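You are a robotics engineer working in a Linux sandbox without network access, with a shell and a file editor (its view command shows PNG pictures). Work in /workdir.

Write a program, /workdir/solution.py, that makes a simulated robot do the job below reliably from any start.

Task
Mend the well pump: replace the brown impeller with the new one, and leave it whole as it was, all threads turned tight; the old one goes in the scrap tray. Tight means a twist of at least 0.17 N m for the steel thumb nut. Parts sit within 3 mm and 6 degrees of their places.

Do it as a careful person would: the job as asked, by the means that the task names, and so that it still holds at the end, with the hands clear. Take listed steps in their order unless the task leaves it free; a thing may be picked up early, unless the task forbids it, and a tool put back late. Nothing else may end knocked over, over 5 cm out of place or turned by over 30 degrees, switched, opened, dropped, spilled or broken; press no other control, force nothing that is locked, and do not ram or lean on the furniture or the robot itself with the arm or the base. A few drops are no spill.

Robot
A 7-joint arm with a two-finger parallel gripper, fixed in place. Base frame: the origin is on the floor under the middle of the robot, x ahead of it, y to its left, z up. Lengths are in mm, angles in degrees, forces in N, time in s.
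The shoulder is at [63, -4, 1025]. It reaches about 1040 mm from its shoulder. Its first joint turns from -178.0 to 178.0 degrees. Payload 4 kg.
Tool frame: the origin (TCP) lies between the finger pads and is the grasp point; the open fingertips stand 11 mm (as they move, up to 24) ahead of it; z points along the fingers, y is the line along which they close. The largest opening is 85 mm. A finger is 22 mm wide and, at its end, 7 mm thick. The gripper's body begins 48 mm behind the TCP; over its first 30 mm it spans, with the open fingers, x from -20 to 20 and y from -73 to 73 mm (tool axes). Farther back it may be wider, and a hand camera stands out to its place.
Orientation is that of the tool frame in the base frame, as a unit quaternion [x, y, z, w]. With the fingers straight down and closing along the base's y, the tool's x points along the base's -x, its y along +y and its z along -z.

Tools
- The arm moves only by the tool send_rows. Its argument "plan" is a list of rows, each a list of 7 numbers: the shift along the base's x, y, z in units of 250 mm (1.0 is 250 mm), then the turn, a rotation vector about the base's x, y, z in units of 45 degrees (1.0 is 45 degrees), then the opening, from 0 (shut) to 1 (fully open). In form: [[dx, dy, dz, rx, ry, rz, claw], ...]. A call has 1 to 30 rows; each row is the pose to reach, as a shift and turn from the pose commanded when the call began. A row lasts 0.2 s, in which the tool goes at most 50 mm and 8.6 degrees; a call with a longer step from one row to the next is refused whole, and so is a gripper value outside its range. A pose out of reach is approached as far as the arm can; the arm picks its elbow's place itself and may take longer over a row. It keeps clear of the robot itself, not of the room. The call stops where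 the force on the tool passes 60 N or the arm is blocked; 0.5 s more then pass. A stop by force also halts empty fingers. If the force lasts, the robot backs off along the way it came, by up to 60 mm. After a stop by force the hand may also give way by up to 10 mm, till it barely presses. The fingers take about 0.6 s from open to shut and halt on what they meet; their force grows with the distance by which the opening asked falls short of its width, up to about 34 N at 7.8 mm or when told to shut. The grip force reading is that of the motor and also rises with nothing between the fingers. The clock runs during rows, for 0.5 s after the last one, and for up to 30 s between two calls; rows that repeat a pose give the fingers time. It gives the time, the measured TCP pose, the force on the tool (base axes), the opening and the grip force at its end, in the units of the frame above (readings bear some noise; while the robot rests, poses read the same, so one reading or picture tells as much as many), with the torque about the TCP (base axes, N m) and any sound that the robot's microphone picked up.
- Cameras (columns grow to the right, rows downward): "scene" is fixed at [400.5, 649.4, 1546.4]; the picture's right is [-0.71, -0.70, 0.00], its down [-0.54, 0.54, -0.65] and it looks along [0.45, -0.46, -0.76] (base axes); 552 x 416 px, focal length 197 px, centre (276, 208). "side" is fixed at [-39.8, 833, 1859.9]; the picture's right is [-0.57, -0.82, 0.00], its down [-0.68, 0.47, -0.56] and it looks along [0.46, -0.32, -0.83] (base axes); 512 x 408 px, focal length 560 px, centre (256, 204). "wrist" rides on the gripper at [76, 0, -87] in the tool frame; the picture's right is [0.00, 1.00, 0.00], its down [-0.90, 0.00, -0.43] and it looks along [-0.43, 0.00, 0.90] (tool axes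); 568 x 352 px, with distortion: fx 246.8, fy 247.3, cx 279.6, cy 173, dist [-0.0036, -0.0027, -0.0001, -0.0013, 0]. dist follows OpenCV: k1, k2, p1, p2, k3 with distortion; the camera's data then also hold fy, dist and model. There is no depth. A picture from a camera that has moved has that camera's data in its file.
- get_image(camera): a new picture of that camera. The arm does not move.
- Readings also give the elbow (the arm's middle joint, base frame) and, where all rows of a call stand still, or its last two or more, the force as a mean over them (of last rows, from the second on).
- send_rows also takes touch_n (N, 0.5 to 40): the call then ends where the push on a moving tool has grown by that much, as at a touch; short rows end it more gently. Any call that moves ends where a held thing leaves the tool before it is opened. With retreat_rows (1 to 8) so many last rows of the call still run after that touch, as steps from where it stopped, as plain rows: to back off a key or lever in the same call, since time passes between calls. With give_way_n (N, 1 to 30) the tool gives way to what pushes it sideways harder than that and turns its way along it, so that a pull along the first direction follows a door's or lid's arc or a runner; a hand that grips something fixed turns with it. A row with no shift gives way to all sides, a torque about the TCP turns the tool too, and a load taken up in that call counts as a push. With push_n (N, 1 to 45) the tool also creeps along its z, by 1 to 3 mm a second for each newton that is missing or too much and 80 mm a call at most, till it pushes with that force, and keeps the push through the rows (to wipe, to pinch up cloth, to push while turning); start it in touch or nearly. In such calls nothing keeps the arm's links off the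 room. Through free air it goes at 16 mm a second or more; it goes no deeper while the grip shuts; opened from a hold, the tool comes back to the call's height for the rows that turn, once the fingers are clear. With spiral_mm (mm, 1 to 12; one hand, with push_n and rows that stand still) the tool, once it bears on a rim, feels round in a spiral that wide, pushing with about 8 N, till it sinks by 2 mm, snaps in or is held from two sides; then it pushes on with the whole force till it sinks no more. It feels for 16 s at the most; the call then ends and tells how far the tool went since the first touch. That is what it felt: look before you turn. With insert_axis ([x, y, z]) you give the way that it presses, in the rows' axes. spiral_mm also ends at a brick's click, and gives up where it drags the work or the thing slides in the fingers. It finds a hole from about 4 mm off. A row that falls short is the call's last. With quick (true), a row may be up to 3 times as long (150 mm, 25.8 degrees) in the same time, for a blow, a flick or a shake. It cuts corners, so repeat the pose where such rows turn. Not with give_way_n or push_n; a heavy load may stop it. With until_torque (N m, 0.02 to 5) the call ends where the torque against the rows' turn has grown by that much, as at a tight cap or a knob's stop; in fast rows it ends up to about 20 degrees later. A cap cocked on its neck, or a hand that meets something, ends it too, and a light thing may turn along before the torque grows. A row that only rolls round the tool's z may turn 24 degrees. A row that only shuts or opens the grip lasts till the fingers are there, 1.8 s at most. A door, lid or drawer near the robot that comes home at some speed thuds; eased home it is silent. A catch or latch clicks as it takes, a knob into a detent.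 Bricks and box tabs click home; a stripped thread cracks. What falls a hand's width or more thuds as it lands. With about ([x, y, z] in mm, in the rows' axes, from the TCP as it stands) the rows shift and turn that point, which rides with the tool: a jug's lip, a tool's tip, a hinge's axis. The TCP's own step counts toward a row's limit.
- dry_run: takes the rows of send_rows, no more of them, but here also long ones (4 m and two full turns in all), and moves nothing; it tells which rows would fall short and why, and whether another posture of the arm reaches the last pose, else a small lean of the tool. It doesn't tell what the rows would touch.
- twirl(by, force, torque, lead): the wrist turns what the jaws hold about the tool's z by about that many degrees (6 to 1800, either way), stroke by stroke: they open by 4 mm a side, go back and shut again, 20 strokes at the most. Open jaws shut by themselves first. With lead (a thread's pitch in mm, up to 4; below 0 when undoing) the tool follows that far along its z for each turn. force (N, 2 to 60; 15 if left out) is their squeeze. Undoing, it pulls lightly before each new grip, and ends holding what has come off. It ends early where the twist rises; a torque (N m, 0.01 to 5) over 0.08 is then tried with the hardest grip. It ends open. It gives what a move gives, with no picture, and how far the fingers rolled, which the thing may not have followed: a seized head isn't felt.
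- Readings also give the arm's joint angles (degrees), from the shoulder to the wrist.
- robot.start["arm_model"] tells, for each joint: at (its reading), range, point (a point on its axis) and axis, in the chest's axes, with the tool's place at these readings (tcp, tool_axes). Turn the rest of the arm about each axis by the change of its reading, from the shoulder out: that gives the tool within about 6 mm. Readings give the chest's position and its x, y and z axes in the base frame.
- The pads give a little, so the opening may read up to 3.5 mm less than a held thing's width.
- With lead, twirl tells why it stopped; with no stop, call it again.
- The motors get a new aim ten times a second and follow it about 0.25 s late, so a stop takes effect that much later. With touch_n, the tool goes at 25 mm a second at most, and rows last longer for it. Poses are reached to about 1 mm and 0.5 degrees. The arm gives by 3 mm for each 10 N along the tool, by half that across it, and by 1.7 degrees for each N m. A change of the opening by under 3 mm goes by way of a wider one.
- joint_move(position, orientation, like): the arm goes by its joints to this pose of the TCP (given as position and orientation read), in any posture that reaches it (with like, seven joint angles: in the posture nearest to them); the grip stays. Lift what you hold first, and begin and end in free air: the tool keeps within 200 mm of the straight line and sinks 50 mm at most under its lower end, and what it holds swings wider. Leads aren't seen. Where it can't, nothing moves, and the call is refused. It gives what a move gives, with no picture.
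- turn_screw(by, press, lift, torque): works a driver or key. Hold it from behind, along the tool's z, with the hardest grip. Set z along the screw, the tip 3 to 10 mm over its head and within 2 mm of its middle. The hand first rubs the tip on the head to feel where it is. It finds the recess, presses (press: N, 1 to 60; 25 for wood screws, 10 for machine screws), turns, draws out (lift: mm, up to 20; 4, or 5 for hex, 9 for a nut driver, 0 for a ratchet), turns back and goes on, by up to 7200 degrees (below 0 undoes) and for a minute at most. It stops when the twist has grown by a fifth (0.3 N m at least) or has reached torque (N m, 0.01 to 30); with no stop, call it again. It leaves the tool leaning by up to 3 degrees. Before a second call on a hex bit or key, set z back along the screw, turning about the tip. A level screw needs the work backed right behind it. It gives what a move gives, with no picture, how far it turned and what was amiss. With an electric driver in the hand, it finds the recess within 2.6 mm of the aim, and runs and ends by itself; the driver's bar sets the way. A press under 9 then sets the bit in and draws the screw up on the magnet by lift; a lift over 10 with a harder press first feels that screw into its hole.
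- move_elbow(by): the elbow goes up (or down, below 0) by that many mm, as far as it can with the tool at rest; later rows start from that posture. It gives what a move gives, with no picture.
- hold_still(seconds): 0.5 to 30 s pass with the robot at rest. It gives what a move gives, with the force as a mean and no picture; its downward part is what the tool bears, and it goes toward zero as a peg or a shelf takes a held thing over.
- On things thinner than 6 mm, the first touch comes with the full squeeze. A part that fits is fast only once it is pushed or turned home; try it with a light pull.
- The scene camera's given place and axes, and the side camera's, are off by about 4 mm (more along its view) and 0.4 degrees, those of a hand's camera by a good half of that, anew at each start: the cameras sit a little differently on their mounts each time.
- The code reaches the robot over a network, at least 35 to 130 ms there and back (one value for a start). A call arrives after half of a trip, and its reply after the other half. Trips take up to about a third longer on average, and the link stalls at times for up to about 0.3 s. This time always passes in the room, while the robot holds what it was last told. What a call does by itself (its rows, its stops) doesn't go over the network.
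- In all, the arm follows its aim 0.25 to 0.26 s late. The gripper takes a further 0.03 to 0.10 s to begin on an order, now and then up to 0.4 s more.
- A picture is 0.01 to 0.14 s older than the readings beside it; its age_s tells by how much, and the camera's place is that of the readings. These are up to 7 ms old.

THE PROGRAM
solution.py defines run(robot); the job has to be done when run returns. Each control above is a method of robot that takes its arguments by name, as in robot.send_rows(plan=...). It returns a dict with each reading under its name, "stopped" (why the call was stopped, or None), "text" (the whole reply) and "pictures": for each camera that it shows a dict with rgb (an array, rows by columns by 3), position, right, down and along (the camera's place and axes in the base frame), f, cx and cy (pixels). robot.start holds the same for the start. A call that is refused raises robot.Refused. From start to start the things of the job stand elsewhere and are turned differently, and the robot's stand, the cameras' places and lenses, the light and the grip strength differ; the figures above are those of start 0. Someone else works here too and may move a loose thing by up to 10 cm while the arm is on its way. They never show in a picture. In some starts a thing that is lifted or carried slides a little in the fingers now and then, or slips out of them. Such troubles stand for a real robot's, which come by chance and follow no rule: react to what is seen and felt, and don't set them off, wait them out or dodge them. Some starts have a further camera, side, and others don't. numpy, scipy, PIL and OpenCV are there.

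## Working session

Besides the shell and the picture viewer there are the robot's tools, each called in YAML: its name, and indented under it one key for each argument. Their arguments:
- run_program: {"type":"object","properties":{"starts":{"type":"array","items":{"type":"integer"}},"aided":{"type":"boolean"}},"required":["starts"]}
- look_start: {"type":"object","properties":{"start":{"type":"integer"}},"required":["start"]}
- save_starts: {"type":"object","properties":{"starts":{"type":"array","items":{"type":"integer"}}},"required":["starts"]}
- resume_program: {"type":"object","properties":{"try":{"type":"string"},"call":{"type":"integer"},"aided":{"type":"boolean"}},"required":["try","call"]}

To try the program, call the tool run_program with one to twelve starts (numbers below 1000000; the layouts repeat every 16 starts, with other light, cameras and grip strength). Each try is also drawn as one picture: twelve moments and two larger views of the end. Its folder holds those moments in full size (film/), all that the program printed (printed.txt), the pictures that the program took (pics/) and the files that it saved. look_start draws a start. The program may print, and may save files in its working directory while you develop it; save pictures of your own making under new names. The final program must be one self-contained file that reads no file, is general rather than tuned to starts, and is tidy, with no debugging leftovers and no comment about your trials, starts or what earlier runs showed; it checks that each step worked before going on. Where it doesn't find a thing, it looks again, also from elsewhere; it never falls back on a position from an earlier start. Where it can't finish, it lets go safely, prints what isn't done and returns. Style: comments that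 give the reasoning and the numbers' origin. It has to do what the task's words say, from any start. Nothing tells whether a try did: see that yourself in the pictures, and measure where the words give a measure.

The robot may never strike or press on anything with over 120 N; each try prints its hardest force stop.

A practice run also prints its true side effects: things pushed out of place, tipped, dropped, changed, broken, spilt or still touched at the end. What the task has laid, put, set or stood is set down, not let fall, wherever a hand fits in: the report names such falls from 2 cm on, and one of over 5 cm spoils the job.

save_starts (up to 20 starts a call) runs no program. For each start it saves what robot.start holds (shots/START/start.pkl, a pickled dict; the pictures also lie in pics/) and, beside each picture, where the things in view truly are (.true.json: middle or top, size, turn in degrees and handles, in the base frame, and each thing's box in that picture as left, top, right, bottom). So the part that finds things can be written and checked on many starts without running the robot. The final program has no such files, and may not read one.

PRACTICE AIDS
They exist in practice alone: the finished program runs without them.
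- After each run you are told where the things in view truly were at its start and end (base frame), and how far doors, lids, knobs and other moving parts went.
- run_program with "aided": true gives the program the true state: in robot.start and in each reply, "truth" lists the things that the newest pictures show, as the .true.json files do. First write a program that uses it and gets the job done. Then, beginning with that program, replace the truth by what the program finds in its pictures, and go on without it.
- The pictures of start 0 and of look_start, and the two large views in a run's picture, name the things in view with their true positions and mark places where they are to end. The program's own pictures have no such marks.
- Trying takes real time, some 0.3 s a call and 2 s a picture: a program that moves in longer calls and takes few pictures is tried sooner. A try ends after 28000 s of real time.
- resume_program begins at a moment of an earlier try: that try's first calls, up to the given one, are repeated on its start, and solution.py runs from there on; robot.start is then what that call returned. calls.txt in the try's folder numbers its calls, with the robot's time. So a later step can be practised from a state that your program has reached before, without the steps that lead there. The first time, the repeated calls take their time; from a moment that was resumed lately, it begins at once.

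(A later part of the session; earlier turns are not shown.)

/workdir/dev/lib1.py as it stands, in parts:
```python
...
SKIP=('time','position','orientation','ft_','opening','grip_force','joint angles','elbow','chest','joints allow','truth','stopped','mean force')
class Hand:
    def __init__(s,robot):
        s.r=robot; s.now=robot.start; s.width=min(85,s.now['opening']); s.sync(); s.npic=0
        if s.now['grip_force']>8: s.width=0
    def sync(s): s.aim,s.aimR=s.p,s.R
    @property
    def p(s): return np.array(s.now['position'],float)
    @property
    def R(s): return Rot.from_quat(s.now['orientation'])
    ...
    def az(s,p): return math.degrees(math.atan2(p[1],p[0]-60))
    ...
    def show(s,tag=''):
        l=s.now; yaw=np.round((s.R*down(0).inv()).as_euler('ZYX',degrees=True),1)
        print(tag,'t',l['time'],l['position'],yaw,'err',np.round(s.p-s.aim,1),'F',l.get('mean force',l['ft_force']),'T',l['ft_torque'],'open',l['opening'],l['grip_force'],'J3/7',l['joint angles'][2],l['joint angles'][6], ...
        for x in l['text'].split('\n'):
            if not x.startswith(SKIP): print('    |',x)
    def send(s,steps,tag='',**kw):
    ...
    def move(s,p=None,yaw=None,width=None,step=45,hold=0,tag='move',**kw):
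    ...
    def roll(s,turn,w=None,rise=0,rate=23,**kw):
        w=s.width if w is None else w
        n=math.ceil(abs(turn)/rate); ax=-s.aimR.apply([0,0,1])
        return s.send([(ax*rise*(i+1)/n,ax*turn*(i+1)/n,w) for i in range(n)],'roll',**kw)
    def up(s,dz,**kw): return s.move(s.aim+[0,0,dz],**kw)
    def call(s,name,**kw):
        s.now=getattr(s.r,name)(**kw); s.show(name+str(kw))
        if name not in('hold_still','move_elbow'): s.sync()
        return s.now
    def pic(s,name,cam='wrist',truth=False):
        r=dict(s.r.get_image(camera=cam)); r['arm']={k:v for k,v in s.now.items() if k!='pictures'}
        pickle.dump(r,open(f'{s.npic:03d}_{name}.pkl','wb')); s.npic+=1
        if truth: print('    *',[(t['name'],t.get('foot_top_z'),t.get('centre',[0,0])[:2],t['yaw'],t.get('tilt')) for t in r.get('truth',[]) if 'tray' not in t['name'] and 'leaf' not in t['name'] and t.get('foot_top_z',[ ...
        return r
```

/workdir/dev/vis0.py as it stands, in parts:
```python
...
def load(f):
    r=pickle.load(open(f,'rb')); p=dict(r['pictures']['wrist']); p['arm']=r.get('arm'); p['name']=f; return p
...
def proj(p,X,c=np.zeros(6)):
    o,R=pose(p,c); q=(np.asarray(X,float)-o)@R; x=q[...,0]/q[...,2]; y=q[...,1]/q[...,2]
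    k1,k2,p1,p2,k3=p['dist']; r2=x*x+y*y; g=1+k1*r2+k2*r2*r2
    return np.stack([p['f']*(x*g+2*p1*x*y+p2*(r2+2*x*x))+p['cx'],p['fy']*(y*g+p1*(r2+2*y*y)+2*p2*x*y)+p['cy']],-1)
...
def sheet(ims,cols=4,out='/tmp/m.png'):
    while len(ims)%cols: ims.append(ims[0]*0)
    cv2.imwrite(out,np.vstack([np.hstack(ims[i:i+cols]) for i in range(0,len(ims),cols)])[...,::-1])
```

View /tmp/m.png

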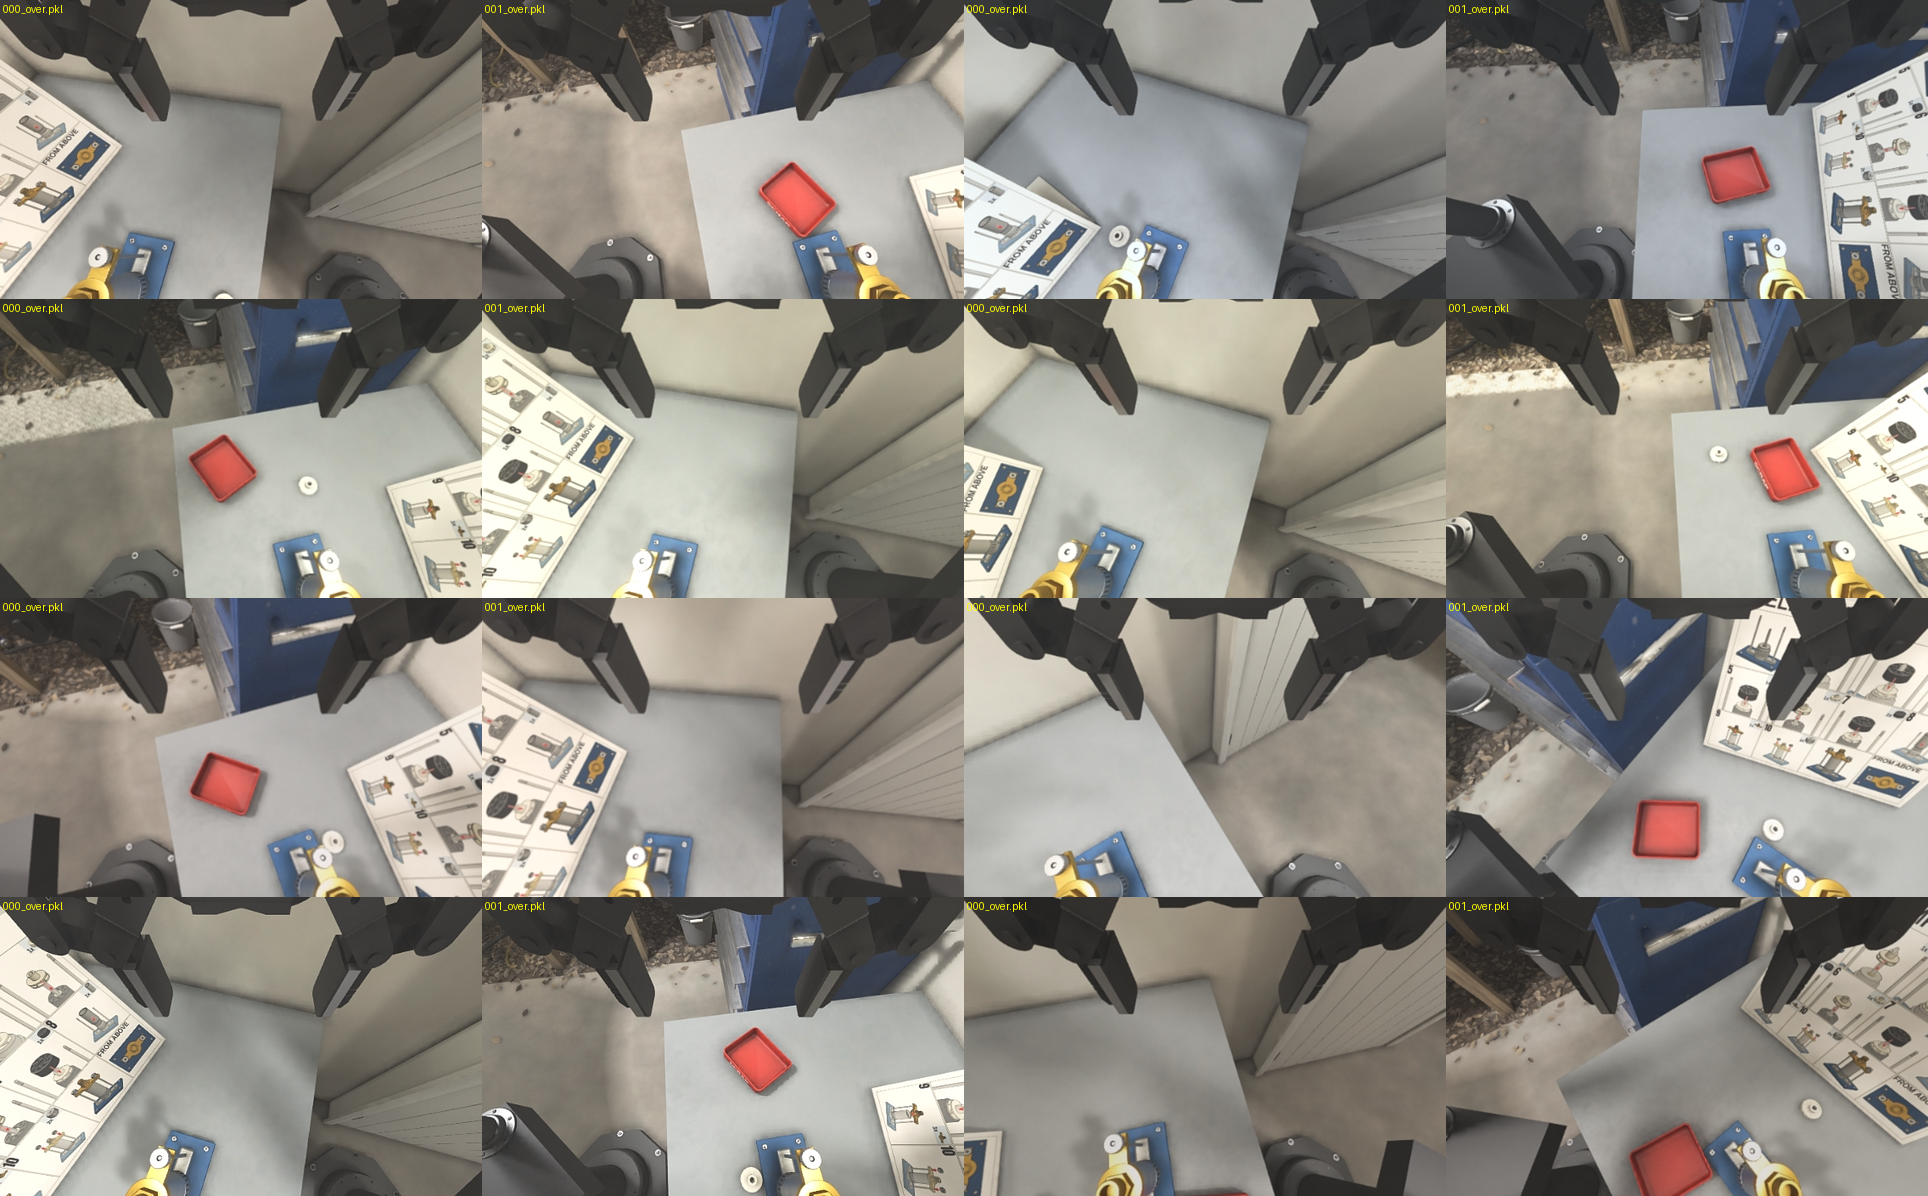

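View /tmp/m2.png

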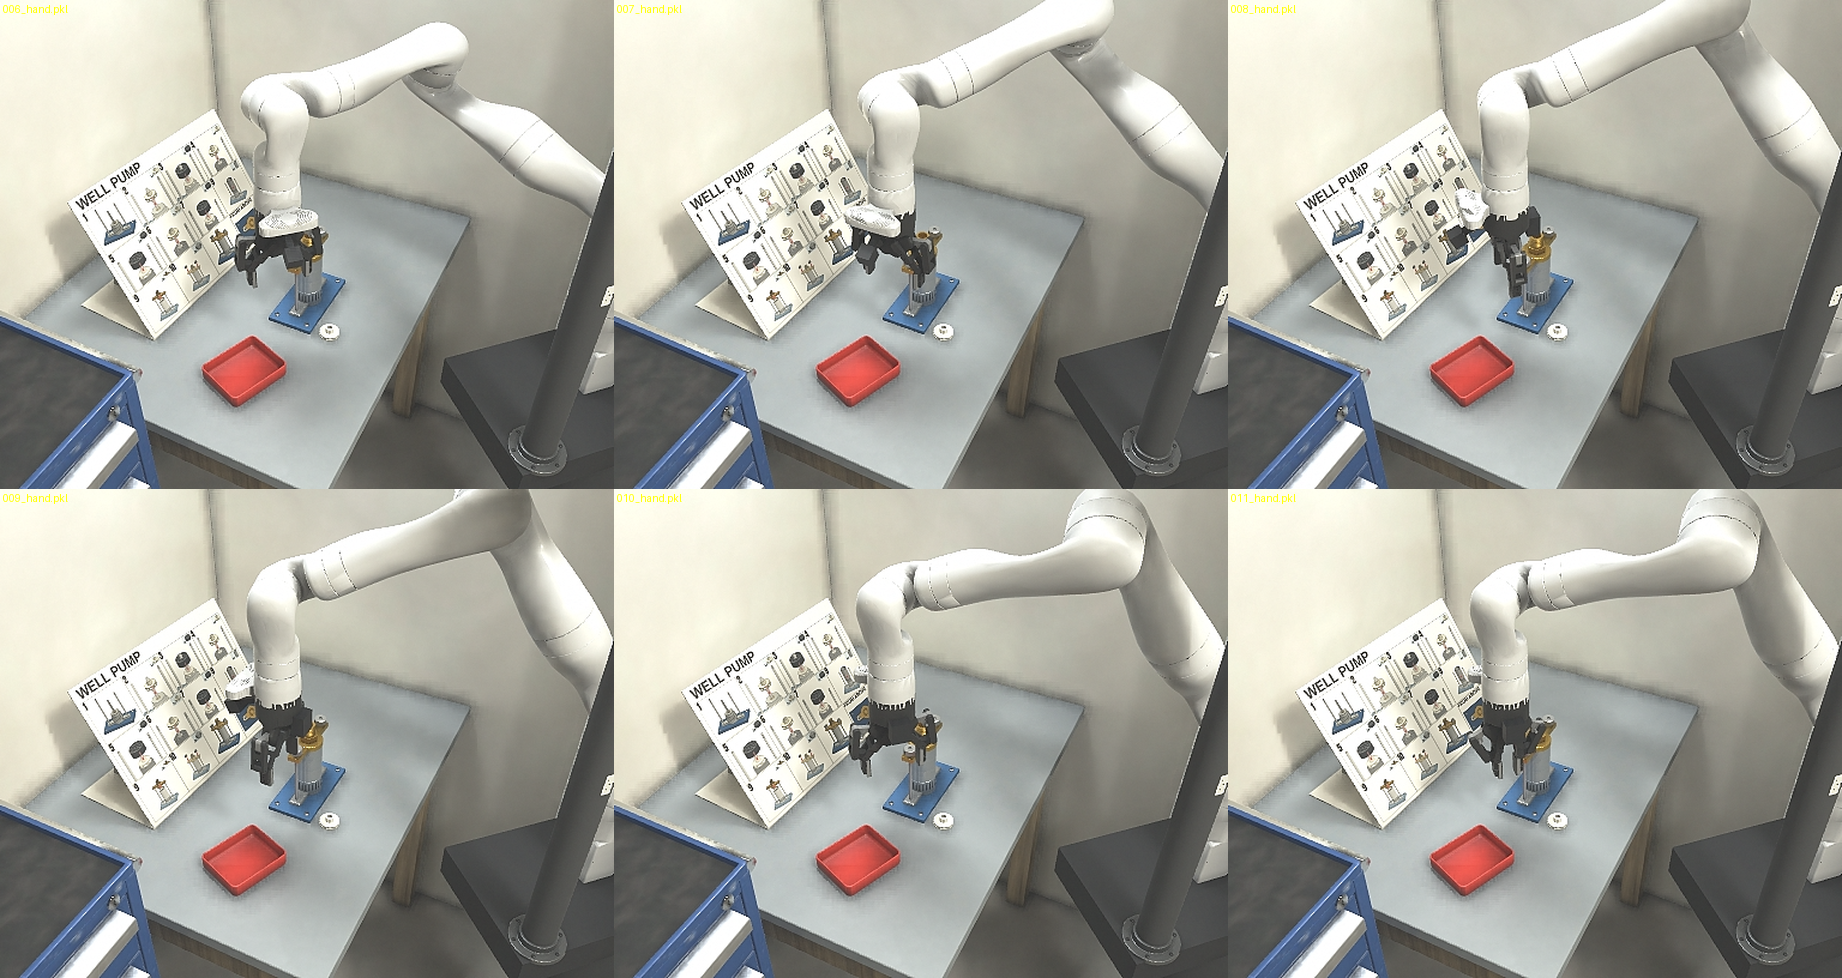

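```bash
cd /workdir; cat > /tmp/a.py <<'E'
import sys; sys.path.insert(0,'/workdir/dev')
from vis0 import *
ims=[]
for f,ax in (('008_hand',0),('006_hand',1),('011_hand',1)):
    r=pickle.load(open(f'/workdir/runs/006_start2/{f}.pkl','rb')); p=dict(r['pictures']['side']); p['dist']=np.zeros(5); p['fy']=p['f']
    R=Rot.from_quat(r['arm']['orientation']); o=np.array(r['arm']['position'])
    g=np.arange(-130,130,.5); h=np.arange(-230,50,.5); U,V=np.meshgrid(g,h); X=np.zeros(U.shape+(3,)); X[...,ax]=U; X[...,2]=V
    uv=proj(p,X@R.as_matrix().T+o).astype(np.float32); im=cv2.remap(p['rgb'],uv[...,0],uv[...,1],cv2.INTER_CUBIC)
    im=(255*(im/255.)**.6).astype(np.uint8)
    for a in range(-120,121,20):
        for b in range(-220,41,20): cv2.circle(im,(int((a+130)*2),int((b+230)*2)),3 if a==0 and b==0 else 1,(255,0,0),-1)
    ims.append(im)
sheet(ims,3)
E
python3 /tmp/a.py
```

```text
(no output)
```

View /tmp/m.png

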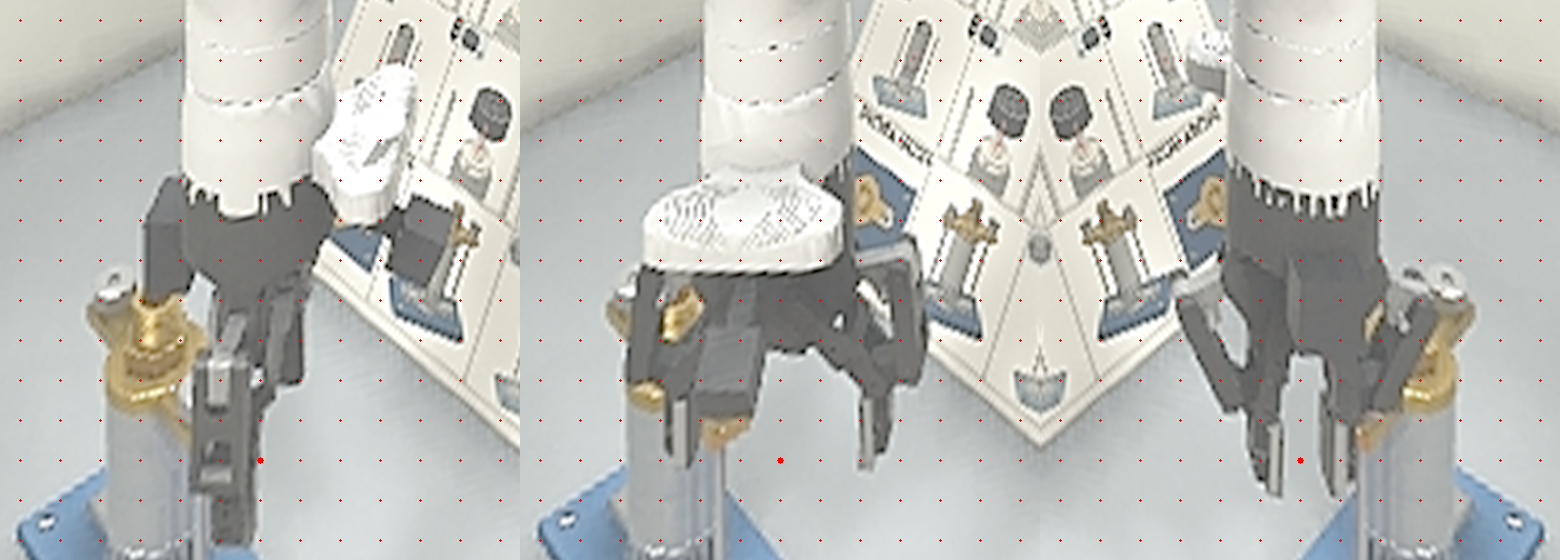

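```bash
cd /workdir; python3 - <<'E'
s=open('dev/lib1.py').read()
s=s.replace("print(tag,'t'","log(tag,'t'").replace("print('    |',x)","log('    |',x)").replace("print('    *'","log('    *'").replace("rate=23","rate=12")
s=s.replace("class Hand:","np.set_printoptions(suppress=True)\ndef log(*a): print(*a,file=open('log.txt','a'))\nclass Hand:")
open('dev/lib1.py','w').write(s)
E
cat dev/lib1.py > solution.py; cat >> solution.py <<'E'
def run(robot):
    h=Hand(robot); T={t['name']:t for t in robot.start['truth']}
    N=np.array(T['steel thumb nut']['centre'][:2]); az=h.az(N)
    h.move([*N,930],az+180-150,width=36,hold=1)
    h.move([*N,879],step=10,hold=2)
    z=879
    for k in range(10):
        h.move(width=0,tag='shut')
        if k==0:
            for i in range(6): h.roll(1.5,rate=.75)
        h.roll(300,rise=300/360)
        z=h.aim[2]
        r=h.up(4,step=2,hold=2,tag='pull')
        if r['mean force'][2]>-3: break
        h.up(-4); h.move(width=34,tag='open'); h.roll(-300)
    h.pic('off',truth=True)
    h.up(25,hold=2); h.pic('up',truth=True)
    h.move([*N,z+9],step=5,hold=1); h.move(h.aim+[*(N-h.p[:2]),0],hold=1)
    h.up(-14,step=1.5,touch_n=5,tag='seat'); h.pic('seat',truth=True)
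    h.roll(-300,push_n=5,rate=11); h.pic('started',truth=True)
    r=h.up(4,step=2,hold=2,tag='pull'); h.up(-4)
    for k in range(10):
        h.move(width=34,tag='open'); h.roll(300); h.move(width=0,tag='shut')
        r=h.roll(-300,rise=-300/360,until_torque=0.15)
        if r['stopped']: break
    h.pic('down',truth=True)
    h.call('hold_still',seconds=.5)
    for k in range(3):
        h.move(width=34,tag='open'); h.roll(30); h.move(width=0,tag='shut')
        r=h.roll(-20,rate=1,until_torque=0.3)
        h.pic('t',truth=True)
    for i in range(6): h.roll(-2,rate=1)
    h.pic('t',truth=True)
    h.move(width=34,tag='open')
    h.call('twirl',by=90,lead=1.0,torque=0.3)
    h.pic('t',truth=True)
    h.up(40)
E
```

```text
(no output)
```

run_program:
  starts: [3,5]
  aided: true

```text
start 3: the program ran to its end; ended at 293 s after 121 calls; force stops 0; side effects: none; picture: runs/007_start3/film.png
truly, at the start (base frame, mm): impeller middle [464.0, 454.0, 729.0], turned -151.0 degrees; steel sleeve middle [371.0, 428.0, 803.0], turned -45.0 degrees; brass pump head middle [371.0, 428.0, 859.0], turned -45.0 degrees; steel thumb nut middle [335.0, 464.0, 860.0], turned -45.0 degrees; steel thumb nut middle [408.0, 391.0, 860.0], turned -45.0 degrees; scrap tray top [227.0, 559.0, 724.0], turned 55.0 degrees; scrap tray middle [227.0, 559.0, 734.0], turned 55.0 degrees
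truly, at the end (base frame, mm): impeller middle [464.0, 454.0, 729.0], turned -151.0 degrees; steel sleeve middle [371.0, 428.0, 803.0], turned -45.0 degrees; brass pump head middle [371.0, 428.0, 859.0], turned -45.0 degrees; steel thumb nut middle [335.0, 464.0, 860.0], turned -45.0 degrees; steel thumb nut middle [408.0, 391.0, 860.0], turned 141.0 degrees; scrap tray top [227.0, 559.0, 724.0], turned 55.0 degrees; scrap tray middle [227.0, 559.0, 734.0], turned 55.0 degrees; pump leaflet middle [461.0, 711.0, 853.0], turned -57.0 degrees

start 5: the program ran to its end; ended at 237 s after 103 calls; force stops 0; side effects: none; picture: runs/007_start5/film.png
truly, at the start (base frame, mm): impeller middle [373.0, 468.0, 729.0], turned 169.0 degrees; steel sleeve middle [477.0, 534.0, 803.0], turned -45.0 degrees; brass pump head middle [477.0, 534.0, 859.0], turned -45.0 degrees; steel thumb nut middle [441.0, 571.0, 860.0], turned -45.0 degrees; steel thumb nut middle [514.0, 497.0, 860.0], turned -45.0 degrees; scrap tray top [334.0, 678.0, 724.0], turned 38.0 degrees
truly, at the end (base frame, mm): impeller middle [373.0, 468.0, 729.0], turned 169.0 degrees; steel sleeve middle [477.0, 534.0, 803.0], turned -45.0 degrees; brass pump head middle [477.0, 534.0, 859.0], turned -45.0 degrees; steel thumb nut middle [441.0, 571.0, 860.0], turned -45.0 degrees; steel thumb nut middle [514.0, 497.0, 861.0], turned 68.0 degrees; scrap tray top [334.0, 678.0, 724.0], turned 38.0 degrees; pump leaflet middle [659.0, 749.0, 853.0], turned -64.0 degrees; scrap tray middle [334.0, 678.0, 734.0], turned 38.0 degrees
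```

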